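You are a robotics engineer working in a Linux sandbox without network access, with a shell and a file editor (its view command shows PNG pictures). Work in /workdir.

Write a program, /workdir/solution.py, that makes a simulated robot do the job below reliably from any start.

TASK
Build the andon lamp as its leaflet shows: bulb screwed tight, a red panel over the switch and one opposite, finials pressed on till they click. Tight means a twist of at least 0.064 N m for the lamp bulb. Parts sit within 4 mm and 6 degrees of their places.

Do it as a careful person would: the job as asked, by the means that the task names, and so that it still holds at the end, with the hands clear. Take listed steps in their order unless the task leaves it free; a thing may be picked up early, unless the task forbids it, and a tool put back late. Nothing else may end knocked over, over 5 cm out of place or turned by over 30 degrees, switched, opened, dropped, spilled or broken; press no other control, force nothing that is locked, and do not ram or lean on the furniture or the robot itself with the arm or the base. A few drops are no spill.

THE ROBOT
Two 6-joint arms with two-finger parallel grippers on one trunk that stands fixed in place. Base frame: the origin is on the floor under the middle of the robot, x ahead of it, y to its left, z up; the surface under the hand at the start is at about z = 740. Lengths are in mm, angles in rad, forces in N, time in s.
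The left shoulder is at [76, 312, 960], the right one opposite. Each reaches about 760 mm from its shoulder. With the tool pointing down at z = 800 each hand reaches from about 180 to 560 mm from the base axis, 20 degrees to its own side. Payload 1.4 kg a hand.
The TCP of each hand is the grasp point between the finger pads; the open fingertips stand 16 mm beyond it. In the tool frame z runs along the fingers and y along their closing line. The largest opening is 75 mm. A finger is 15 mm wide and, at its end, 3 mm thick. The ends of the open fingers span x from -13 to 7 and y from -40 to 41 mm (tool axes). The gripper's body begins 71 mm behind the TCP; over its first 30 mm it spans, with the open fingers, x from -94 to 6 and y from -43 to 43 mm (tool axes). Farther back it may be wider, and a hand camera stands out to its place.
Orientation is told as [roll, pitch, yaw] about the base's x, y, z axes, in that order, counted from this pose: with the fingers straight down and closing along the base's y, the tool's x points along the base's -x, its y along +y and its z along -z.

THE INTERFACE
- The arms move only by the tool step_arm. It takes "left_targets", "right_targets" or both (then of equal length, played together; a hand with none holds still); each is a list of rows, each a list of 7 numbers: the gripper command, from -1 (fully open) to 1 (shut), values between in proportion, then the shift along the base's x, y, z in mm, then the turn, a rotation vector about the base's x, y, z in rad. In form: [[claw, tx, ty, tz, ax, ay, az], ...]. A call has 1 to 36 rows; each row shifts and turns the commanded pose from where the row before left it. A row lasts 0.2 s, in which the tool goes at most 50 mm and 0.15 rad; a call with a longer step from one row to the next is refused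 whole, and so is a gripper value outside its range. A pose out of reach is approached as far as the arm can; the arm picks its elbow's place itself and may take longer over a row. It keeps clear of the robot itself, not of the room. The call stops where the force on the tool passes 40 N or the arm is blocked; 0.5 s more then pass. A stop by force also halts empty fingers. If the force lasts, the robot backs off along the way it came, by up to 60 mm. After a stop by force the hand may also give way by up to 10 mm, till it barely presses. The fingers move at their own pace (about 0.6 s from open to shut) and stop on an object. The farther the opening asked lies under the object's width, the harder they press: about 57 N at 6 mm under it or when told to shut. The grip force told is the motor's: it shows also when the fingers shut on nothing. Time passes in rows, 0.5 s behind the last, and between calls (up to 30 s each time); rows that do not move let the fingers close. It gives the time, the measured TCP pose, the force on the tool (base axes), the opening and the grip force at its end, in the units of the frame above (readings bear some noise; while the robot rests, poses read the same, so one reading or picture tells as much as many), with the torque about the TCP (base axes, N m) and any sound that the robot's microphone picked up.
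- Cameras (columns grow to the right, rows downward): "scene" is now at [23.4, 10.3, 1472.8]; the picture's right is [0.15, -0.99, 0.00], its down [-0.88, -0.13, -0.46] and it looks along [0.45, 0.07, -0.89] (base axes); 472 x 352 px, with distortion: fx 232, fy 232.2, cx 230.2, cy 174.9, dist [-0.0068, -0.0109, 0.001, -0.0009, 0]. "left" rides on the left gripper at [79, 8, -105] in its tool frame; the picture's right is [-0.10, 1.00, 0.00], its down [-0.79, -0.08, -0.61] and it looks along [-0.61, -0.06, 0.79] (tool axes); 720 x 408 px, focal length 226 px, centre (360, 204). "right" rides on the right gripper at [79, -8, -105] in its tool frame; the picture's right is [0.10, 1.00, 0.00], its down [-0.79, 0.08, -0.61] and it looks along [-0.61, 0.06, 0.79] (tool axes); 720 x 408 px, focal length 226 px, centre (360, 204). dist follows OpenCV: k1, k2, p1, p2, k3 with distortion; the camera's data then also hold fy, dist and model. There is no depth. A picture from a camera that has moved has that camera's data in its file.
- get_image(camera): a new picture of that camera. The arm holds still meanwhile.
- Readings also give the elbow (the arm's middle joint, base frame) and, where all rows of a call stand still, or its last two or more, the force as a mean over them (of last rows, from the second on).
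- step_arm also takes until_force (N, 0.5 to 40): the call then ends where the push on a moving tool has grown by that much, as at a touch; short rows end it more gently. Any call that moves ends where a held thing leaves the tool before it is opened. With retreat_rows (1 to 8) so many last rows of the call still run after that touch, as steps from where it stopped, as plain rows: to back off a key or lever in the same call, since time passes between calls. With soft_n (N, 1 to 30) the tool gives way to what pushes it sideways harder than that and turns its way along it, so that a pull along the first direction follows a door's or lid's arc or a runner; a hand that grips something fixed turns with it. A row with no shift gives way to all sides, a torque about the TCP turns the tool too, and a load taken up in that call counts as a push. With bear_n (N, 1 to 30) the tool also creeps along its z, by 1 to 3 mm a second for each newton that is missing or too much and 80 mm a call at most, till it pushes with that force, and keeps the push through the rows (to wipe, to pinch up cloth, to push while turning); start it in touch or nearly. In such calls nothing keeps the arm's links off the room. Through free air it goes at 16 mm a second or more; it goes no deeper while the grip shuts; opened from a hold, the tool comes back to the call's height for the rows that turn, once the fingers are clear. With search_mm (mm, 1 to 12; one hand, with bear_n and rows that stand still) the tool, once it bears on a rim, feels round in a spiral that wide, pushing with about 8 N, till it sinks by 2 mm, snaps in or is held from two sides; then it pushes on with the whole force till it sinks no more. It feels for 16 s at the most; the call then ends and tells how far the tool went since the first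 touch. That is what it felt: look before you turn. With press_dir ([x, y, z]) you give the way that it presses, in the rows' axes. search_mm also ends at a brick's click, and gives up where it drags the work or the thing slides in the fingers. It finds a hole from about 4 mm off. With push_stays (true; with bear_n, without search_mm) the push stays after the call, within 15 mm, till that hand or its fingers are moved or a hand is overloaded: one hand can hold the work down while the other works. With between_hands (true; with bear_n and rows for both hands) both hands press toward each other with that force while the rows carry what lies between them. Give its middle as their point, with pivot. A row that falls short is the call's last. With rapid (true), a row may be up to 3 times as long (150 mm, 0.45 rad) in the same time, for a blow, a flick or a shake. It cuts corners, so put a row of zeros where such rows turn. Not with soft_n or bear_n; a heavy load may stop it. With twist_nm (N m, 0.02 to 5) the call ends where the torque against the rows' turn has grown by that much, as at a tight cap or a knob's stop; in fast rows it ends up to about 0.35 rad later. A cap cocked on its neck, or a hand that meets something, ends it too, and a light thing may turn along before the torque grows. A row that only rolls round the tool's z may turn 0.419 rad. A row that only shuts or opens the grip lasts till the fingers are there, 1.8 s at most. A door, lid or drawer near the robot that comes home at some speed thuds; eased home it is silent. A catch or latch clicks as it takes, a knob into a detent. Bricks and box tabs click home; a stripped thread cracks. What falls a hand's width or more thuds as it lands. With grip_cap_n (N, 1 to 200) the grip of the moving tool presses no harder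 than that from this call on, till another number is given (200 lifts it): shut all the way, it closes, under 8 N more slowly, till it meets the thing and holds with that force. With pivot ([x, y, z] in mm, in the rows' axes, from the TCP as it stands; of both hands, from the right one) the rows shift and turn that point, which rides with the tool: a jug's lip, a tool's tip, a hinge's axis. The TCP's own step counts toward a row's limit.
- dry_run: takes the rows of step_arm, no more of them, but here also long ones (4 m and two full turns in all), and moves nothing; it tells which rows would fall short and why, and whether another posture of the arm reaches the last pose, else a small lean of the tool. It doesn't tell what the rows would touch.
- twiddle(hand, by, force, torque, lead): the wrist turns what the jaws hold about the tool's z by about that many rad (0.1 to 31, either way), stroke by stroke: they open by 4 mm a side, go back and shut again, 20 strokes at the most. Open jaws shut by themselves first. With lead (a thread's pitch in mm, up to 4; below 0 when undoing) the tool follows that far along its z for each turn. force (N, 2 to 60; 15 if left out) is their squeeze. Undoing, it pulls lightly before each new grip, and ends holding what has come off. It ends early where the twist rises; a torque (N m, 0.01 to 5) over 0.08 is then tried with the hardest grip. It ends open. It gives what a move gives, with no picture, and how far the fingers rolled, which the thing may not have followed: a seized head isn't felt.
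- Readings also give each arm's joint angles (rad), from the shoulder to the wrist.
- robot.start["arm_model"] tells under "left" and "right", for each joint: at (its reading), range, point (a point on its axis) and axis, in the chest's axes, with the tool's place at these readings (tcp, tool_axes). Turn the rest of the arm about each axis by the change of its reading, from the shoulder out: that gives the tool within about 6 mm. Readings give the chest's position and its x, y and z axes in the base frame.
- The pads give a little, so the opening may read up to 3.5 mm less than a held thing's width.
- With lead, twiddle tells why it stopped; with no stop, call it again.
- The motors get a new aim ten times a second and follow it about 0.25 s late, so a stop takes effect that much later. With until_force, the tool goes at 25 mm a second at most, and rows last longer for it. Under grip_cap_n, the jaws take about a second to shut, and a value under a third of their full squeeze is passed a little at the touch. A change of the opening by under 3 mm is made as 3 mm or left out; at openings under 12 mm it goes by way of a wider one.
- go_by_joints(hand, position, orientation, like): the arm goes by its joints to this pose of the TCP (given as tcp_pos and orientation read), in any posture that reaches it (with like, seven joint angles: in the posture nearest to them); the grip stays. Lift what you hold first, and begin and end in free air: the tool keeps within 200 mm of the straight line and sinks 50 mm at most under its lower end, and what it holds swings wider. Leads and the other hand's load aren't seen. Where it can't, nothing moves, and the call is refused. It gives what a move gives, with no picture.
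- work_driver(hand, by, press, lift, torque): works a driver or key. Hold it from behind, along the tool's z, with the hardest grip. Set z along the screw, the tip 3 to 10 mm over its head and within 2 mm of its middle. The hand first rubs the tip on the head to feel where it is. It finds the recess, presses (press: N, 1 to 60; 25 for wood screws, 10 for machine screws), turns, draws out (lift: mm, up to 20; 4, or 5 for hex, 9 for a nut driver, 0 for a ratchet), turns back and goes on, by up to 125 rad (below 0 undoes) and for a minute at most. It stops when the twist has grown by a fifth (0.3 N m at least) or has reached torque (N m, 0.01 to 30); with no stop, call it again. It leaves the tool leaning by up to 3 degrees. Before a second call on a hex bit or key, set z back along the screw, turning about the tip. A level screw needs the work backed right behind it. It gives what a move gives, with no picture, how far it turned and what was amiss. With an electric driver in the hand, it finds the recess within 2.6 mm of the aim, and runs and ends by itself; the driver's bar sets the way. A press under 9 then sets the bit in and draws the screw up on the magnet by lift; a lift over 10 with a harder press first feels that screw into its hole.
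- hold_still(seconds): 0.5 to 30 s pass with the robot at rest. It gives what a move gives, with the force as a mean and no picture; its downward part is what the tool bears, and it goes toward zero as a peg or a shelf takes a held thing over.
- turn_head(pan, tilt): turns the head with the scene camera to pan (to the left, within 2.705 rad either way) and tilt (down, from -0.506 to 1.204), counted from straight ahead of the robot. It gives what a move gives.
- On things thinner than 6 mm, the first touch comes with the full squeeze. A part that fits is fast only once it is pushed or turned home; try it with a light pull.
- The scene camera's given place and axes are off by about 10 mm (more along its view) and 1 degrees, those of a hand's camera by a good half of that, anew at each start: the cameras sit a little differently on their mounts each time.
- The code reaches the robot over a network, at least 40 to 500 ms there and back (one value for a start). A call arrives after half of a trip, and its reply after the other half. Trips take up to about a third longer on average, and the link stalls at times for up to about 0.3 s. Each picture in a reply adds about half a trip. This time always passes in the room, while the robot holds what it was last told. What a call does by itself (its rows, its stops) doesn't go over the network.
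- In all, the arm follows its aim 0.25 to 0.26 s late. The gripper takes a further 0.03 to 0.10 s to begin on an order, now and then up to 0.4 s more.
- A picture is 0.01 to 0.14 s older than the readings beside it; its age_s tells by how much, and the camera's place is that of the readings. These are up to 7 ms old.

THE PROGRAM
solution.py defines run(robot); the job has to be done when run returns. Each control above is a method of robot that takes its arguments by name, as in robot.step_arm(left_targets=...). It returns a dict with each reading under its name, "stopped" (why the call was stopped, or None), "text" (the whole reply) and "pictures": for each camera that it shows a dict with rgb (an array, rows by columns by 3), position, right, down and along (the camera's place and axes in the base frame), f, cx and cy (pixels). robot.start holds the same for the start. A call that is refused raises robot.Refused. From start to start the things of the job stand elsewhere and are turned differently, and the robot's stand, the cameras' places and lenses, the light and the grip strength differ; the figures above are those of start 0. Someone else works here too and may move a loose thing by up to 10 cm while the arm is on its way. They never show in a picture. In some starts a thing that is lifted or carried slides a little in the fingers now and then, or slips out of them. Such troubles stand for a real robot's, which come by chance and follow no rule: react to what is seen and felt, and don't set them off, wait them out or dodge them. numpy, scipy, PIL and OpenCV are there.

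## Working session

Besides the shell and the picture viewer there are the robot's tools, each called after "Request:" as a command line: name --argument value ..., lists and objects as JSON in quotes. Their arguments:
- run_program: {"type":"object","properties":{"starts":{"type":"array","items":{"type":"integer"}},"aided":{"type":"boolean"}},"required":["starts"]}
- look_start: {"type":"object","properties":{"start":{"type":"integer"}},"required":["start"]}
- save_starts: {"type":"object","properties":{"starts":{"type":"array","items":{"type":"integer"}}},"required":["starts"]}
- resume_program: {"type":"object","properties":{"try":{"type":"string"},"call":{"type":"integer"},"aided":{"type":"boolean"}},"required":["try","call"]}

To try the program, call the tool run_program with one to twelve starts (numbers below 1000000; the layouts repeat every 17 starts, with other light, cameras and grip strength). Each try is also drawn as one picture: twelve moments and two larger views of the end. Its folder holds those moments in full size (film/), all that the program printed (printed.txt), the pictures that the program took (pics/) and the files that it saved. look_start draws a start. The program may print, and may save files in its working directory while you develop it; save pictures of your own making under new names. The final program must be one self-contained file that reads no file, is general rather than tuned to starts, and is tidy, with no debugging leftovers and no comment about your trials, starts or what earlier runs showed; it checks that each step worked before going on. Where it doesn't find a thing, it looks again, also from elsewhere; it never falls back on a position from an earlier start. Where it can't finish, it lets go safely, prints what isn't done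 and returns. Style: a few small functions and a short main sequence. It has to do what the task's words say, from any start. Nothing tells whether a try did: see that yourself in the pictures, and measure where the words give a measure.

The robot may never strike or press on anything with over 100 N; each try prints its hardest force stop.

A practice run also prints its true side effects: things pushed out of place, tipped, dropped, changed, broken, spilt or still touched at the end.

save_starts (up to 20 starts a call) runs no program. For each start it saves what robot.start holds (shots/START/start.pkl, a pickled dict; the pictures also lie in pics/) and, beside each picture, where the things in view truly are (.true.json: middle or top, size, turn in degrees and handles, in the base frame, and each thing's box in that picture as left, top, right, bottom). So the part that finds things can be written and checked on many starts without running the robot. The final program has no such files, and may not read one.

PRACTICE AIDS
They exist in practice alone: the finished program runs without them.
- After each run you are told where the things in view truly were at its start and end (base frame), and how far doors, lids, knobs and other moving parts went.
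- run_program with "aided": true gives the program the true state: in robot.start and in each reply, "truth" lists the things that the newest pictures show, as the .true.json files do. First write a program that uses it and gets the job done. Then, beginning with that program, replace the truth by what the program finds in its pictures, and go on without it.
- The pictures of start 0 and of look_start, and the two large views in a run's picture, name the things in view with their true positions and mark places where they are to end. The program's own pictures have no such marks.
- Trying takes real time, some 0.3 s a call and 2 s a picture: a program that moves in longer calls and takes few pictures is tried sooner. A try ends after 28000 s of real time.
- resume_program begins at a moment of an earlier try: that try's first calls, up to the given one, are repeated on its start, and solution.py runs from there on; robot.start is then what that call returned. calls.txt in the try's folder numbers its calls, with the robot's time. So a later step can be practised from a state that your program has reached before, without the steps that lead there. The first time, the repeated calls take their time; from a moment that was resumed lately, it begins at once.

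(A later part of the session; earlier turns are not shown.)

```bash
cd /workdir && cat src/c_vision.py src/d_kinematics.py
```

```text
# ---------------------------------------------------------------- fitting models to pictures

class View:
    """One picture, with the pose of the camera that took it."""

    def __init__(self, picture):
        self.f, self.centre = picture["f"], np.array([picture["cx"], picture["cy"]]) - 0.5
        self.rgb = picture["rgb"]
        if "dist" in picture:
            K = np.array([[self.f, 0, self.centre[0]], [0, self.f, self.centre[1]], [0, 0, 1]])
            self.rgb = cv2.undistort(self.rgb, K, np.array(picture["dist"]))
        self.size = np.array(self.rgb.shape[1::-1])
        self.told = frame(*(unit(np.array(picture[k])) for k in ("right", "down", "along")),
                          picture["position"])
        self.pose = self.told
        self.blurred = {}

    def smooth(self, sigma):
        if sigma not in self.blurred:
            self.blurred[sigma] = cv2.GaussianBlur(self.rgb.astype(np.float32), (0, 0), sigma)
        return self.blurred[sigma]

    def sample(self, uv, sigma=0.6):
        """Colours at the pixels uv[rows, columns]."""
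        uv = uv.astype(np.float32)
        return cv2.remap(self.smooth(sigma), uv[..., 0], uv[..., 1], cv2.INTER_LINEAR,
                         borderMode=cv2.BORDER_REPLICATE)

    def sees(self, bodies):
        """The bodies of the world in the camera's frame."""
        world = inv(self.pose)
        return [(shape, world @ T) for shape, T in bodies]

    def project(self, p):
        return self.centre + self.f * p[..., :2] / np.maximum(p[..., 2:], 1.0)

    def rays(self, uv):
        return np.c_[(uv - self.centre) / self.f, np.ones(len(uv))]

    def holds(self, uv, border=3):
        return ((uv > border) & (uv < self.size - 1 - border)).all(-1)

    def cast(self, bodies, uv):
        """Depth, body, material and normal of what each pixel shows.

        bodies lists (shape, pose in the camera's frame).
        """
        planes = np.concatenate([s.planes_at(T) for s, T in bodies]).astype(np.float32)
        corners = np.concatenate([apply(T, s.corners) for s, T in bodies])
        owner = np.concatenate([np.full(len(s.planes), i) for i, (s, _) in enumerate(bodies)])
        materials = np.concatenate([s.material for s, _ in bodies])
        seen, ahead = self.project(corners), corners[..., 2] > 1
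        low = np.where(ahead.all(1)[:, None], seen.min(1), -np.inf)
        high = np.where(ahead.all(1)[:, None], seen.max(1), np.inf)
        u, v = uv[:, :1], uv[:, 1:]
        ray, solid = np.nonzero((u > low[:, 0]) & (u < high[:, 0]) & (v > low[:, 1])
                                & (v < high[:, 1]) & ahead.any(1))
        p = planes[solid]
        slope = (p[..., :3] @ self.rays(uv).astype(np.float32)[ray, :, None])[..., 0] + 1e-12
        reach = -p[..., 3] / slope
        entry = np.where(slope < 0, reach, -1e9)
        near = entry.max(1)
        hits = np.flatnonzero((near < np.where(slope > 0, reach, 1e9).min(1)) & (near > 1))
        hits = hits[np.argsort(-near[hits])]
        depth, body = np.full(len(uv), 1e4), np.full(len(uv), -1)
        material, normal = np.zeros(len(uv), int), np.zeros((len(uv), 3))
        depth[ray[hits]], body[ray[hits]] = near[hits], owner[solid[hits]]
        material[ray[hits]] = materials[solid[hits]]
        normal[ray[hits]] = p[hits, entry[hits].argmax(1), :3]
        return depth, body, material, normal


def edge_points(view, shape, T, spacing):
    """Points along the edges of a body that face the camera, with the edges' directions."""
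    a, b = apply(T, shape.edges[:, 0]), apply(T, shape.edges[:, 1])
    normals = shape.edges[:, 2:] @ T[:3, :3].T
    facing = np.einsum("ijk,ik->ij", normals, a) < 0
    sharp = (normals[:, 0] * normals[:, 1]).sum(1) < 0.5
    wanted = (facing[:, 0] != facing[:, 1]) | (facing.all(1) & sharp)
    pixels = norm(np.cross(b - a, unit(a + b)), axis=1) * view.f / np.maximum(norm(a + b, axis=1) / 2, 50)
    total = np.cumsum(np.minimum(pixels, 600) * wanted)
    marks = np.arange(spacing / 2, total[-1], spacing)
    edge = np.searchsorted(total, marks)
    along = (total[edge] - marks) / np.minimum(pixels, 600)[edge]
    start, span = shape.edges[edge, 0], shape.edges[edge, 1] - shape.edges[edge, 0]
    return start + along[:, None] * span, unit(span)


class Outline:
    """The visible edge points of some bodies in a view, with the colour step expected at each."""

    def __init__(self, view, bodies, others, spacing):
        self.view = view
        found = [edge_points(view, shape, T, spacing) for shape, T in bodies]
        body = np.concatenate([np.full(len(p), i) for i, (p, _) in enumerate(found)])
        local = np.concatenate([p for p, _ in found])
        point = np.concatenate([apply(T, p) for (_, T), (p, _) in zip(bodies, found)])
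        way = np.concatenate([d @ T[:3, :3].T for (_, T), (_, d) in zip(bodies, found)])
        uv = view.project(point)
        normal = unit(view.project(point + 0.1 * way) - uv) @ [[0, 1], [-1, 0]]
        keep = np.flatnonzero(view.holds(uv) & (point[:, 2] > 20))
        offsets = np.array([-1.6, -0.1, 0.1, 1.6])[:, None, None]
        probes = (uv[keep] + offsets * normal[keep]).reshape(-1, 2)
        depth, owner, material, face = (a.reshape(4, len(keep), *a.shape[1:])
                                        for a in view.cast(bodies + others, probes))
        up = inv(view.pose)[:3, 2]
        colour = LOG_COLOUR[material] + np.where(owner < 0, 0, 0.35 * (face @ up - 1))[..., None]
        step, at_edge = colour[3] - colour[0], colour[2] - colour[1]
        z = point[keep, 2]
        own = ((owner[1:3] == body[keep]) & (abs(depth[1:3] - z) < 1 + 0.01 * z)).any(0)
        own &= depth[1:3].min(0) > z - 1 - 0.01 * z
        jump = abs(depth[2] - depth[1]) > 4 + 0.02 * z
        fold = (face[1] * face[2]).sum(1) < 0.5
        good = own & ((norm(at_edge, axis=1) > 0.15) | jump | fold) & (norm(step - at_edge, axis=1) < 0.5)
        good &= (material[[0, 3]] != MATERIAL["black"]).any(0)
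        backdrop = (owner[[0, 3]] < 0).any(0)
        self.signed = (norm(step, axis=1) > np.where(backdrop, 0.9, 0.3))[good]
        self.step = unit(step[good])
        self.weight = np.where(norm(step, axis=1) > 0.3, 1.0, np.where(backdrop, 0.6, 0.3))[good]
        keep = keep[good]
        self.body, self.local, self.normal = body[keep], local[keep], normal[keep]

    def __len__(self):
        return len(self.body)

    def pixels(self, poses):
        T = np.array(poses)[self.body]
        return self.view.project(np.einsum("nij,nj->ni", T[:, :3, :3], self.local) + T[:, :3, 3])

    def contrast(self, before, after):
        """How much the colours on the two sides of each point look like its edge."""
        step = np.log((after + 25) / (before + 25))
        along = np.einsum("nkc,nc->nk", step, self.step)
        size = np.sqrt(np.einsum("nkc,nkc->nk", step, step))
        return np.where(self.signed[:, None], np.maximum(along, 0), size)

    def scores(self, uv, sigma):
        """Edge scores from 0 to 1 at trial pixels uv[point, trial]."""
        reach = max(1.0, sigma) * self.normal[:, None]
        c = self.contrast(self.view.sample(uv - reach, sigma), self.view.sample(uv + reach, sigma))
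        return c / (c + 0.25)

    def measure(self, uv, reach):
        """Offset along the normal to the nearest good edge, and the trust in it."""
        s = np.arange(-reach - 1.5, reach + 1.51, 0.25)
        line = uv[:, None] + s[:, None] * self.normal[:, None]
        side = self.normal[:, None, ::-1] * [1, -1]
        colours = sum(self.view.sample(line + k * side) for k in (-1, 0, 1)) / 3
        before, after, s = colours[:, :-6], colours[:, 6:], s[3:-3]
        contrast = self.contrast(before, after)
        slope = norm(after - before, axis=2) * (contrast > 0.02)
        peak = (slope[:, 1:-1] >= slope[:, :-2]) & (slope[:, 1:-1] > slope[:, 2:])
        merit = peak * np.sqrt(contrast[:, 1:-1]) * np.exp(-0.5 * (s[1:-1] / (0.7 * reach)) ** 2)
        i, k = np.arange(len(uv)), merit.argmax(1) + 1
        low, mid, high = slope[i, k - 1], slope[i, k], slope[i, k + 1]
        offset = s[k] + 0.125 * np.clip((high - low) / (2 * mid - low - high + 1e-6), -1, 1)
        trust = np.clip((contrast[i, k] - 0.04) / 0.2, 0, 1) * (merit.max(1) > 0)
        return offset, trust


class Fit:
    """Fits the numbers x of a model to pictures, given a normal prior about zero.

    model(x) gives, for each view, the (shape, pose in the camera's frame) to be
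    matched; others holds what may hide them or lie behind them.  faith tells how
    much each body counts in the fine fit.
    """

    def __init__(self, views, model, others, sigma, spacing=4.0, faith=None):
        self.views, self.model, self.others, self.spacing = views, model, others, spacing
        self.faith = np.ones(99) if faith is None else np.array(faith)
        sigma = np.array(sigma, float)
        self.root = np.diag(sigma) if sigma.ndim == 1 else np.linalg.cholesky(sigma)
        self.y = np.zeros(len(sigma))
        self.information = np.eye(len(sigma))

    @property
    def x(self):
        return self.root @ self.y

    @property
    def covariance(self):
        return self.root @ inv(self.information) @ self.root.T

    def trace(self, spacing):
        outlines = [Outline(view, bodies, others, spacing)
                    for view, bodies, others in zip(self.views, self.model(self.x), self.others)]
        self.outlines = outlines
        return sum(map(len, outlines)) > 3

    def pixels(self, y):
        return [o.pixels([T for _, T in bodies])
                for o, bodies in zip(self.outlines, self.model(self.root @ y))]

    def linearised(self):
        """For each view that shows something: outline, pixels and their derivatives."""
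        uv = self.pixels(self.y)
        moved = [self.pixels(self.y + 0.01 * e) for e in np.eye(len(self.y))]
        return [(o, uv[i], np.stack([100 * (m[i] - uv[i]) for m in moved], -1))
                for i, o in enumerate(self.outlines) if len(o)]

    def search(self, blurs=(3.0, 2.0, 1.2), trials=400, spread=1.0):
        """Coarse alignment by sampling, from blurred to sharp."""
        cover = np.eye(len(self.y)) * spread ** 2
        for sigma in blurs:
            if not self.trace(2 * self.spacing):
                break
            terms, mean = self.linearised(), np.zeros(len(self.y))
            total = sum(o.weight.sum() for o, _, _ in terms)
            for _ in range(3):
                steps = RANDOM.multivariate_normal(mean, cover, trials)
                steps[0] = mean
                score = sum(o.weight @ o.scores(uv[:, None] + (J @ steps.T).transpose(0, 2, 1), sigma)
                            for o, uv, J in terms) / total
                best = steps[np.argsort(0.003 * ((self.y + steps) ** 2).sum(1) - score)[:trials // 20]]
                mean = best[:trials // 60].mean(0)
                cover = 0.3 * cover + (best - mean).T @ (best - mean) / len(best)
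            self.y = self.y + mean
        return self

    def unsure(self):
        """By about how many pixels the prior leaves the outlines open."""
        if not self.trace(3 * self.spacing):
            return 0
        return np.percentile(np.concatenate([norm(J, axis=(1, 2)) for _, _, J in self.linearised()]), 80)

    def align(self):
        """Searches as widely as the prior asks for, then refines."""
        unsure = self.unsure()
        blurs = [blur for blur in (8, 5, 3, 2, 1.2) if blur < 0.8 * unsure]
        return self.search(blurs, 900 if unsure > 8 else 300).refine()

    def refine(self, reaches=(3.0, 2.0, 1.5)):
        """Robust least squares on the edges found near the model's own."""
        for reach in reaches:
            if not self.trace(self.spacing):
                break
            terms = self.linearised()
            J = np.concatenate([np.einsum("ni,nik->nk", o.normal, D) for o, _, D in terms])
            offset, trust = np.concatenate([o.measure(uv, reach) for o, uv, _ in terms], axis=1)
            trust = trust * np.concatenate([self.faith[o.body] * o.weight / np.sqrt(1 + np.bincount(o.body)[o.body] / 60)
                                            for o, _, _ in terms])
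            step = np.zeros(len(self.y))
            for scale in reach * np.array([0.6, 0.4, 0.3, 0.3]):
                w = trust / (1 + ((offset - J @ step) / scale) ** 2) ** 2 / 0.7 ** 2
                self.information = np.eye(len(step)) + J.T @ (w[:, None] * J)
                step = np.linalg.solve(self.information, J.T @ (w * offset) - self.y)
            self.y = self.y + step
        return self

    def support(self):
        """For each body: the share of its visible outline that the pictures confirm, and its length."""
        self.trace(self.spacing)
        count = len(self.model(self.x)[0])
        found, total = np.zeros(count), np.zeros(count)
        for o, uv in zip(self.outlines, self.pixels(self.y)):
            if len(o):
                offset, trust = o.measure(uv, 2.0)
                found += np.bincount(o.body, o.weight * trust * np.exp(-(offset / 0.9) ** 2), count)
                total += np.bincount(o.body, o.weight, count)
        return found / (total + 2), total * self.spacing


# ---------------------------------------------------------------- kinematics

LOWEST = np.array([-2.583, -1.536, 0.035, -1.536, 0.035, -2.059])
HIGHEST = np.array([3.019, 2.059, 3.054, 1.536, 3.107, 2.059])
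UPPER_ARM, FOREARM, FOREARM_BEND, WRIST = 264.0, 252.24, 0.2402, 74.0
TOOL_DOWN = np.diag([-1.0, 1, -1, 1])
FLANGE = TOOL_DOWN @ pose([44, 0, 166.3])


def spin(axis, angle):
    """Turns about a coordinate axis, for any array of angles."""
    i, j = (axis + 1) % 3, (axis + 2) % 3
    T = np.tile(np.eye(4), np.shape(angle) + (1, 1))
    T[..., i, i] = T[..., j, j] = np.cos(angle)
    T[..., j, i], T[..., i, j] = np.sin(angle), -np.sin(angle)
    return T


def links(side, q):
    """Poses of forearm, wrist and tool in the robot's frame, for joint angles q[..., 6]."""
    q = np.moveaxis(q, -1, 0)
    shoulder = pose([60, 300 * side, 960]) @ spin(2, -side * q[0]) @ pose(20 * X) @ spin(1, q[1])
    forearm = shoulder @ pose(UPPER_ARM * Z) @ spin(1, q[2] - np.pi / 2)
    wrist = forearm @ pose([245, 0, 60]) @ spin(1, q[3] - np.pi / 2) @ pose(-WRIST * Z)
    return forearm, wrist, wrist @ spin(0, side * (q[4] - np.pi / 2)) @ spin(2, side * q[5]) @ FLANGE


def joint_angles(side, T):
    """Joint angles for tool poses T[..., 4, 4]; out of reach, the arm comes out stretched."""
    wrist = T @ inv(FLANGE)
    x, y, z = np.moveaxis(wrist[..., :3, 3] - [60, 300 * side, 960], -1, 0)
    heading = np.arctan2(y, x)
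    R = spin(2, -heading) @ wrist
    pitch, roll = np.arctan2(R[..., 0, 2], R[..., 2, 2]), np.arctan2(R[..., 1, 0], R[..., 1, 1])
    lean = -np.arcsin(np.clip(R[..., 1, 2], -1, 1))
    out, up = np.hypot(x, y) - 20 + WRIST * np.sin(pitch), z + WRIST * np.cos(pitch)
    span = np.hypot(out, up)
    bend = np.arccos(np.clip((span ** 2 - UPPER_ARM ** 2 - FOREARM ** 2) / (2 * UPPER_ARM * FOREARM), -1, 1))
    shoulder = np.arctan2(out, up) - np.arctan2(FOREARM * np.sin(bend), UPPER_ARM + FOREARM * np.cos(bend))
    elbow = bend + FOREARM_BEND
    return np.stack([-side * heading, shoulder, elbow, pitch - shoulder - elbow + np.pi,
                     side * lean + np.pi / 2, side * roll], -1)


def reach_left(q):
    """How far joint angles lie inside their limits, and from the stretched elbow, in rad."""
    return np.minimum(np.minimum(q - LOWEST, HIGHEST - q).min(-1), 0.5 * (q[..., 2] - FOREARM_BEND - 0.15))
```

```bash
cd /workdir && cat src/e_arm.py src/f_room.py
```

```text
# ---------------------------------------------------------------- one arm

OPEN = 75.0
SHAKE = np.outer([20, -17, 14, -11, 8, -5, 2, 0], [0.6, 1, -1, 1, 1, 1]) / 1000
# Errors of an arm: its stand, joint zeros, sag per joint, tool offset, and play in the joints.
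STAND, ZERO, SAG, TIP, PLAY = (slice(6 * i, 6 * i + 6) for i in range(5))
ERROR_SPREAD = np.r_[15, 15, 10, np.array([10, 10, 12, 5, 4, 3, 50, 45, 50, 1, 4, 4, 7, 4, 1]) / 1000,
                     0.6, 0.6, 0.6, np.array([3, 3, 3, 2.6, 1.1, 1, 1.5, 2, 1.6]) / 1000]
USUAL_SAG, BACKLASH = np.array([[0, 8, 4, 10, 0, 0], [0, 0, 0, 1.8, 2.6, 0.8]]) / 1000


class Setback(Exception):
    """A step did not work out, and may be tried again."""


def gravity_loads(side, q):
    """Roughly how hard gravity turns each joint, on a scale of one."""
    def height(angles):
        return apply_each(links(side, angles)[2], np.array([-40.0, 0, -110]))[..., 2]

    sinking = (height(q)[..., None] - height(q[..., None, :] + 1e-4 * np.eye(6))) / 1e-4
    return sinking / [400, 400, 250, 130, 60, 20]


def apply_each(T, points):
    return (T[..., :3, :3] @ points[..., None])[..., 0] + T[..., :3, 3]


class Arm:
    """Moves one arm, and keeps an estimate of how its true pose differs from its readings."""

    def __init__(self, robot, name):
        self.robot, self.name, self.side = robot, name, 1 if name == "left" else -1
        self.stand = np.eye(4)
        self.errors, self.cover = np.zeros(30), np.diag(ERROR_SPREAD ** 2)
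        right, along = (unit(np.array([a, b * self.side, c])) * s for a, b, c, s in
                        ((-0.098, 0.995, 0, self.side), (-0.609, -0.06, 0.791, 1)))
        self.mount = frame(right, np.cross(along, right), along, [79, 8 * self.side, -104.5])
        self.fingers = [Shape(finger_solids(s, s == self.side)) for s in (1, -1)]
        self.palm = Shape(palm_solids(self.side))
        self.held, self.claw = None, -1.0
        self.read(robot.start)
        self.aim = self.seen_at = self.q

    def read(self, reply):
        tool = pose(reply[self.name + "_tcp_pos"],
                    Rotation.from_euler("xyz", reply[self.name + "_orientation"]).as_rotvec())
        self.q = joint_angles(self.side, tool @ TOOL_DOWN)
        self.width, self.reply = reply[self.name + "_grip_width"], reply
        self.force = np.array(reply[self.name + "_ft_force"])

    def slack(self, q, errors):
        load = gravity_loads(self.side, q)
        return errors[ZERO] + errors[PLAY] + (USUAL_SAG + errors[SAG]) * load + BACKLASH * np.tanh(8 * load)

    def frames(self, q, errors=None):
        """True poses of forearm, wrist and tool in the world, at readings q."""
        e = self.errors if errors is None else errors
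        forearm, wrist, tool = links(self.side, q + self.slack(q, e))
        return pose(*e[STAND].reshape(2, 3)) @ self.stand @ np.stack(
            [forearm, wrist, tool @ pose(*e[TIP].reshape(2, 3))], -3)

    @property
    def tool(self):
        return self.frames(self.q)[2]

    def angles(self, T):
        """Readings that put the tool at the poses T, and how far inside the reach they are."""
        stand, tip = (pose(*self.errors[part].reshape(2, 3)) for part in (STAND, TIP))
        true = joint_angles(self.side, inv(stand @ self.stand) @ T @ inv(tip))
        q = true - self.slack(true - self.slack(true, self.errors), self.errors)
        missed = norm(self.frames(q)[..., 2, :3, 3] - T[..., :3, 3], axis=-1)
        return q, np.where(missed < 0.3, reach_left(q), -1)

    def rough_reach(self, T):
        q = joint_angles(self.side, inv(self.stand) @ T)
        return np.where(q[..., 2] > FOREARM_BEND + 1e-3, reach_left(q), -1)

    def doubt(self):
        """Covariance of the tool's pose, and the gain that turns a correction of it into errors."""
        kept = np.ones(30)
        kept[PLAY] = np.exp(-abs(self.q - self.seen_at).max() / 0.4 - 0.02)
        self.errors, self.seen_at = self.errors * kept, self.q
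        self.cover = self.cover * np.outer(kept, kept) + np.diag((1 - kept ** 2) * ERROR_SPREAD ** 2)
        H = slopes(lambda step: self.frames(self.q, self.errors + step)[2], 30)
        spread = H @ self.cover @ H.T
        return spread, self.cover @ H.T @ inv(spread)

    def learn(self, correction, narrowing, gain):
        self.errors = self.errors + gain @ correction
        self.cover = self.cover - gain @ narrowing @ gain.T

    def hand(self, width=None):
        """The gripper's bodies in the tool's frame."""
        half = (self.width if width is None else width) / 2
        return [(self.fingers[0], pose(half * Y)), (self.fingers[1], pose(-half * Y)),
                (self.palm, np.eye(4)), (MOTOR, np.eye(4))]

    def picture(self):
        return View(self.robot.get_image(camera=self.name)["pictures"][self.name])

    def play(self, path, **options):
        """Sends joint angles as rows; gives the reason if the robot stopped early."""
        for first in range(0, len(path), 36):
            part = np.array(path[first:first + 36])
            tools = links(self.side, np.r_[[self.aim], part])[2]
            rows = [[self.claw, *map(float, gap(a, b))] for a, b in zip(tools, tools[1:])]
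            self.read(self.robot.step_arm(**{self.name + "_targets": rows}, **options))
            self.aim = part[-1]
            if self.reply["stopped"] or abs(self.q - self.aim).max() > 0.15:
                self.aim = self.q
                return self.reply["stopped"] or "fell short"
        return None

    def eased(self, start, end, speed):
        """Joint angles for each row of a smooth move at about this many mm a second."""
        tools = links(self.side, np.linspace(start, end, 11))[2]
        steps = np.array([gap(a, b) for a, b in zip(tools, tools[1:])])
        rows = 10 * max(norm(steps[:, :3], axis=1).max() / min(0.2 * speed, 45),
                        norm(steps[:, 3:], axis=1).max() / min(0.001 * speed, 0.135))
        pace = np.minimum(np.arange(1, int(rows) + 4), np.arange(int(rows) + 3, 0, -1)).clip(0, 3)
        return list(start + np.outer(np.cumsum(pace) / pace.sum(), end - start))

    def move(self, stops, speed=200, shake=1.0, **options):
        """Moves through joint angles; a fading shake at the end frees the joints of their friction."""
        path = [q for a, b in zip([self.aim] + list(stops), stops) for q in self.eased(a, b, speed)]
        end = path[-1] if path else self.aim
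        stopped = self.play(path + list(end + shake * SHAKE if shake else []), **options)
        if shake == 1 and not stopped:
            self.aim = self.q
        return stopped

    def set_fingers(self, width, **options):
        self.claw = float(np.clip(1 - 2 * width / OPEN, -1, 1))
        self.play([self.aim], **options)


# ---------------------------------------------------------------- keeping clear

ROOMY = 16.0
TRUNK = Shape(box("black", (-200, 130), 840, (700, 905)) + box("black", (-60, 75), 110, (905, 1600)))
LIMBS = [Shape(box("white", (0, 245), 80, (-35, 100))), Shape(box("black", 80, 90, (-40, 112)))]


@functools.cache
def skin(shape, spacing):
    """Points spread over the faces of a body."""
    points = []
    for _, corners in shape.solids:
        for triangle in corners[ConvexHull(corners).simplices]:
            n = int(norm(triangle - np.roll(triangle, 1, 0), axis=1).max() / spacing * 2) + 1
            points.append([(i, j, n - i - j) for i in range(n + 1) for j in range(n + 1 - i)] @ triangle / n)
    points = np.concatenate(points)
    outermost = points[np.argsort(-norm(points - points.mean(0), axis=1))]
    return outermost[np.unique(outermost // spacing, axis=0, return_index=True)[1]]


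@functools.cache
def patches(shape, spacing):
    """The skin of a body in bunches of 16 neighbouring points."""
    bunches, ready = [skin(shape, spacing)], []
    while bunches:
        p = bunches.pop()
        if len(p) <= 16:
            ready.append(np.resize(p, (16, 3)))
        else:
            bunches += np.array_split(p[np.argsort(p[:, np.ptp(p, axis=0).argmax()])], 2)
    return np.array(ready)


class Obstacles:
    """Bodies in the world, each of their solids taken as a block."""

    def __init__(self, bodies):
        self.into = np.array([pose(-c.mean(0)) @ inv(T) for shape, T in bodies for c in shape.corners])
        self.half = np.concatenate([np.ptp(shape.corners, axis=1) / 2 for shape, _ in bodies])

    @staticmethod
    def distance(local, half):
        out = abs(local) - half
        return norm(np.maximum(out, 0), axis=-1) + np.minimum(out.max(-1), 0)

    def gaps(self, points):
        """Distance from each point to the nearest block."""
        return functools.reduce(np.minimum, (self.distance(apply(T, points), half)
                                             for T, half in zip(self.into, self.half)))

    def clearance(self, shape, poses, spacing, berth=0.0):
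        """Free room round a body at each of its poses, less the berth it needs, up to ROOMY."""
        points = patches(shape, spacing)
        centres = points.mean(1)
        radii, middle = norm(points - centres[:, None], axis=2).max(1), centres.mean(0)
        local = self.into @ poses[:, None]
        bound = norm(points - middle, axis=2).max() + berth + ROOMY
        which, block = np.nonzero(self.distance(apply_each(local, middle), self.half) < bound)
        local, half = local[which, block, :3].transpose(0, 2, 1), self.half[block, None]
        pair, patch = np.nonzero(self.distance(centres @ local[:, :3] + local[:, 3:], half) < radii + berth + ROOMY)
        near = self.distance(points[patch] @ local[pair, :3] + local[pair, 3:], half[pair]).min(1)
        room = np.full(len(poses), ROOMY)
        np.minimum.at(room, which[pair], near - berth)
        return room


def arm_clearance(arm, q, obstacles, width, load=None):
    """Free room round the arm at joint angles q[n]; load is (shape, pose in the tool's frame)."""
    forearm, wrist, tool = np.moveaxis(arm.frames(q), 1, 0)
    parts = [(finger, tool @ slid(s * width / 2, Y), 4, 0) for finger, s in zip(arm.fingers, (1, -1))]
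    parts += [(arm.palm, tool, 8, 2), (MOTOR, tool, 10, 3), (BRACKET, tool, 8, 3)]
    parts += [(load[0], tool @ load[1], 6, 0)] if load else []
    limbs = [(shape, T, 16, 6) for shape, T in zip(LIMBS, (forearm, wrist))]
    trunk = Obstacles([(TRUNK, arm.stand)])
    return np.min([obstacles.clearance(*part) for part in parts + limbs]
                  + [trunk.clearance(shape, T, 16, 5) for shape, T, _, _ in parts], axis=0)


def route(start, goal, clearance):
    """Joint angles to pass on a free way, by a lazy road map."""
    lever = np.array([400, 400, 300, 200, 200, 100])
    ends = np.array([start, goal])
    allowed = 0.8 * np.minimum(clearance(ends), ROOMY) - 1

    def blocked(q):
        need = allowed + 0.08 * norm((q[:, None] - ends) * lever, axis=2)
        return clearance(q) < need.min(1).clip(None, ROOMY - 1)

    def free(a, b):
        return not blocked(np.linspace(a, b, int(norm((b - a) * lever) / 14) + 3)).any()

    if free(start, goal):
        return [goal]
    for size in (100, 300):
        nodes = start + RANDOM.uniform(-0.3, 1.3, (size, 1)).clip(0, 1) * (goal - start)
        nodes += RANDOM.uniform(0.1, 1, (size, 1)) * RANDOM.normal([0, -0.3, -0.1, -0.2, 0, 0], 0.25, (size, 6))
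        nodes = nodes[reach_left(nodes) > 0.05]
        nodes = np.r_[ends, nodes[~blocked(nodes)]]
        cost, known = norm((nodes[:, None] - nodes) * lever, axis=2) + 60, set()
        for _ in range(size):
            _, following = dijkstra(cost, indices=1, return_predecessors=True)
            way = [0]
            while way[-1] not in (1, -9999):
                way.append(following[way[-1]])
            if way[-1] != 1:
                break
            for a, b in zip(way, way[1:]):
                if (a, b) not in known and not free(nodes[a], nodes[b]):
                    cost[a, b] = cost[b, a] = np.inf
                    cost[[a, b]] *= 1.03
                    break
                known.add((a, b))
            else:
                return list(nodes[way[1:]])
    raise Setback("no free way for the arm")
```

```bash
cd /workdir && cat src/g_bench.py src/h_find.py
```

```text
# ---------------------------------------------------------------- the bench and what is on it

PARKED = np.array([-0.72, -0.05, 1.55, 1.4, 1.57, -0.3])
FLOOR = Obstacles([(SHAPES[kind], np.eye(4)) for kind in ("table", "board")])
FIXED = np.zeros(6)
STANDING = np.array([0.5, 0.5, 0.3, 0.004, 0.004, 0.02])


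class Thing:
    """Something on the bench.  While it is held, pose and cover are in the tool's frame."""

    def __init__(self, kind, T, spread=FIXED, landmark=False):
        self.kind, self.shape, self.pose = kind, SHAPES[kind], T
        self.cover, self.landmark, self.seated = np.diag(np.square(spread)), landmark, False


def kit():
    """The things whose places on the board are given."""
    things = [Thing("table", np.eye(4)), Thing("bin", np.eye(4))]
    things += [Thing(kind, np.eye(4), landmark=True) for kind in ("board", "stands", "base")]
    things += [Thing("post", pose([*stand, 88]), STANDING, True) for stand in STANDS]
    return things + [Thing(kind, pose([*rack, 62], np.pi / 2 * Z), [1.5, 1, 0.3, 0.004, 0.03, 0.01])
                     for kind, rack in zip(2 * ["red panel", "cream panel"], RACKS)]


class Bench:
    """The robot's picture of the bench, kept up to date with its cameras."""

    def __init__(self, robot):
        self.robot, self.things = robot, kit()
        self.arms = [Arm(robot, "left"), Arm(robot, "right")]
        self.head_error = np.eye(4)

    def other(self, arm):
        return self.arms[arm is self.arms[0]]

    def loose(self):
        return [t for t in self.things if t.kind in LOOKS and not t.landmark and not t.seated
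                and t not in (arm.held for arm in self.arms) and "panel" not in t.kind]

    def bodies(self, without=()):
        """Shapes and poses of the things that no hand holds."""
        left_out = [*without, *(arm.held for arm in self.arms)]
        return [(thing.shape, thing.pose) for thing in self.things if thing not in left_out]

    def arm_bodies(self, arm, without=()):
        forearm, wrist, tool = arm.frames(arm.q)
        hand = arm.hand() + [(BRACKET, np.eye(4))]
        hand += [(arm.held.shape, arm.held.pose)] if arm.held and arm.held not in without else []
        return [(shape, tool @ T) for shape, T in hand] + list(zip(LIMBS, (forearm, wrist)))

    def obstacles(self, arm, without=(), floor=True):
        flat = [] if floor else [t for t in self.things if t.kind in ("table", "board")]
        return Obstacles(self.bodies([*without, *flat]) + self.arm_bodies(self.other(arm), without))

    def travel(self, arm, goal, shake=1.0):
        """Takes an arm to joint angles on a free way."""
        obstacles, load = self.obstacles(arm), arm.held and (arm.held.shape, arm.held.pose)
        width = max(arm.width, OPEN * (1 - arm.claw) / 2)
        stopped = arm.move(route(arm.aim, goal, lambda q: arm_clearance(arm, q, obstacles, width, load)),
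                           shake=shake)
        if stopped:
            raise Setback(f"the {arm.name} arm was stopped on its way: {stopped}")

    def look(self, arm, free=(), view=None):
        """Takes a picture, and corrects the arm's pose and those of the free things by it.

        Gives the share of each free thing's outline that the picture confirms, and that outline's length.
        """
        view = view or arm.picture()
        spread, gain = arm.doubt()
        tool, eye = arm.tool, inv(arm.mount)
        held = [a.held for a in self.arms]
        marks = [t for t in self.things if t.kind not in ("table", "bin") and t not in [*free, *held]]
        view.pose = tool @ arm.mount

        def model(x):
            world = eye @ inv(nudged(tool, x[:6]))
            return [[(t.shape, (eye if t is arm.held else world) @ nudged(t.pose, step))
                     for t, step in zip(free, x[6:].reshape(-1, 6))] + [(t.shape, world @ t.pose) for t in marks]]

        rest = self.bodies([*free, *marks]) + self.arm_bodies(self.other(arm), free)
        hand = arm.hand() + ([(arm.held.shape, arm.held.pose)] if arm.held and arm.held not in free else [])
        others = [(shape, inv(view.pose) @ T) for shape, T in rest] + [(shape, eye @ T) for shape, T in hand]
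        prior = block_diag(spread, *(t.cover + 1e-8 * np.eye(6) for t in free))
        faith = [1] * len(free) + [1 if t.landmark else 0.01 for t in marks]
        lost, view.quality = np.trace(spread[3:, 3:]) > 0.02 ** 2, -1
        for attempt in range(10 if lost else 1):
            trial = Fit([view], model, [others], prior, faith=faith)
            trial.y[:6] = RANDOM.normal(0, 1, 6) * (attempt > 0)
            found, size = trial.align().support()
            quality = found @ (size * faith) / (size @ faith + 50)
            if quality > view.quality:
                fit, share, length, view.quality = trial, found, size, quality
            if quality > 0.6:
                break
        view.placed = view.quality > (0.5 if lost else 0.25)
        if view.placed:
            arm.learn(fit.x[:6], spread - fit.covariance[:6, :6], gain)
        view.pose = arm.tool @ arm.mount
        view.others = [(shape, inv(view.pose) @ T) for a in self.arms for shape, T in self.arm_bodies(a, free)]
        for k, thing in enumerate(free):
            own = slice(6 * k + 6, 6 * k + 12)
            thing.pose, thing.cover = nudged(thing.pose, fit.x[own]), fit.covariance[own, own]
            thing.share, thing.length = share[k], length[k]
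        self.fit = fit
        return view

    def head_view(self):
        view = View(self.robot.get_image(camera="scene")["pictures"]["scene"])
        view.pose = self.head_error @ self.arms[0].stand @ view.told
        view.others = [(shape, inv(view.pose) @ T) for arm in self.arms for shape, T in self.arm_bodies(arm)]
        return view

    def find_board(self, view):
        """Sets the world frame from a picture of the head camera."""
        bodies = [(t.shape, t.pose) for t in self.things if t.kind != "table"]
        for _ in range(12):
            guess = pose([RANDOM.normal(465, 25), RANDOM.uniform(-100, 200), 751])
            view.pose = inv(guess) @ view.told

            def model(x):
                return [[(shape, inv(view.pose) @ pose(x[:3], x[3:]) @ T) for shape, T in bodies]]

            fit = Fit([view], model, [[(SHAPES["table"], inv(view.pose))]], [45, 70, 12, 0.015, 0.015, 0.04])
            share, _ = fit.search((8, 5, 3, 2, 1.2), 1200).refine().support()
            if share[3] > 0.5 and share.mean() > 0.4:
                world = guess @ pose(fit.x[:3], fit.x[3:])
                scale = (view.told[2, 3] - 751) / (view.told[2, 3] - world[2, 3])
                level = pose(view.told[:3, 3] + scale * (world - view.told)[:3, 3], twist(world)[5] * Z)
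                self.head_error = inv(world) @ level
                for arm in self.arms:
                    arm.stand = inv(level)
                view.pose = inv(world) @ view.told
                return True
        return False

    def find_leaflet(self, view):
        others = [(shape, inv(view.pose) @ T) for shape, T in self.bodies()]
        best = 0, pose([150, 40, TABLE_TOP])
        for y in (-60, 10, 80, 150):
            def at(x):
                return pose([200 + x[0], y + x[1], TABLE_TOP], x[2] * Z)

            fit = Fit([view], lambda x: [[(SHAPES["leaflet"], inv(view.pose) @ at(x))]], [others], [30, 40, 0.08])
            share = fit.search((6, 3, 1.5)).refine().support()[0][0]
            if share > max(best[0], 0.4):
                best = share, at(fit.x)
        self.things.append(Thing("leaflet", best[1]))


def calibrate_mount(arm, views, widths):
    """Finds where the camera sits on the hand from the gripper's outline in its own pictures."""
    def model(x):
        return [[(shape, inv(nudged(arm.mount, x)) @ T) for shape, T in arm.hand(w)[:3]] for w in widths]

    others = [[(MOTOR, inv(arm.mount))]] * len(views)
    fits = [Fit(views, model, others, [5, 5, 5, 0.008, 0.008, 0.008]).search((8, 5, 3, 2)).refine((4, 3, 2, 1.5))
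            for _ in range(3)]
    best = max(fits, key=lambda fit: fit.support()[0].mean())
    arm.mount = nudged(arm.mount, best.x)
    return fits


def viewpoints(bench, arm, targets, distance):
    """Reachable, roomy joint angles from which the hand camera looks at one of the targets."""
    n = 3000
    turns = spin(2, RANDOM.uniform(-np.pi, np.pi, n)) @ spin(1, RANDOM.normal(0, 0.4, n))
    tools = turns @ spin(0, RANDOM.normal(0, 0.3, n)) @ TOOL_DOWN
    spot = arm.mount[:3, 3] + np.outer(RANDOM.uniform(*distance, n), [-0.25, 0, 0.97])
    tools[:, :3, 3] = targets[RANDOM.integers(len(targets), size=n)] - apply_each(tools, spot)
    q, reach = arm.angles(tools)
    q = q[(reach > 0.08) & (tools[:, 2, 3] > 70)][:150]
    return q[arm_clearance(arm, q, bench.obstacles(arm), OPEN) >= ROOMY]


# ---------------------------------------------------------------- looking round

def ground(points):
    """Height of the board or the table under points."""
    x, y = points[..., 0], points[..., 1]
    return np.where((x > FELT[0][0] - 3) & (x < FELT[0][1] + 3) & (abs(y) < FELT[1][1] + 3), 0.0, TABLE_TOP)


def floor_grid(step, height):
    """Points this high over all places where a part may lie."""
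    points = np.mgrid[-270:235:step, -540:600:step, 0:1].reshape(3, -1).T.astype(float)
    points[:, 2] = ground(points) + height
    return points


def sharpness(view, camera, points, bodies):
    """Pixels per mm with which a camera would show the points; zero where they are hidden."""
    seen = apply(inv(camera), points)
    uv = view.project(seen)
    shown = view.holds(uv, 10) & (seen[:, 2] > 30)
    shown[shown] = view.cast(bodies, uv[shown])[0] > seen[shown, 2] - 2
    return shown * view.f / np.maximum(seen[:, 2], 30)


def best_viewpoint(bench, arm, points, wish, distance):
    """Joint angles from which the hand camera shows most of the points that are wished for."""
    lens = View(bench.robot.start["pictures"][arm.name])
    hand = [(shape, inv(arm.mount) @ T) for shape, T in arm.hand()]
    best = 0, None
    for q in viewpoints(bench, arm, points[wish > 0.3 * wish.max()], distance)[:40]:
        camera = arm.frames(q)[2] @ arm.mount
        bodies = [(shape, inv(camera) @ T) for shape, T in bench.bodies()] + hand
        worth = (wish * sharpness(lens, camera, points, bodies).clip(0, 1.2)).sum()
        worth /= 1 + 0.15 * abs(q - arm.q).max()
        if worth > best[0]:
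            best = worth, q
    return best[1]


def get_bearings(bench):
    """Parks the arms, calibrates the hand cameras and finds the board."""
    for arm in bench.arms:
        views, widths = [View(bench.robot.start["pictures"][arm.name])], [arm.width]
        arm.claw = 0.6
        arm.move([PARKED])
        calibrate_mount(arm, views + [arm.picture()], widths + [arm.width])
    for pan, tilt in ((None, None), (0.1, 1.0), (-0.2, 0.9), (0.4, 0.9)):
        if pan is not None:
            bench.robot.turn_head(pan=pan, tilt=tilt)
        view = bench.head_view()
        if bench.find_board(view):
            bench.find_leaflet(view)
            return view
    raise Setback("the board with the lamp base is not in sight")
```

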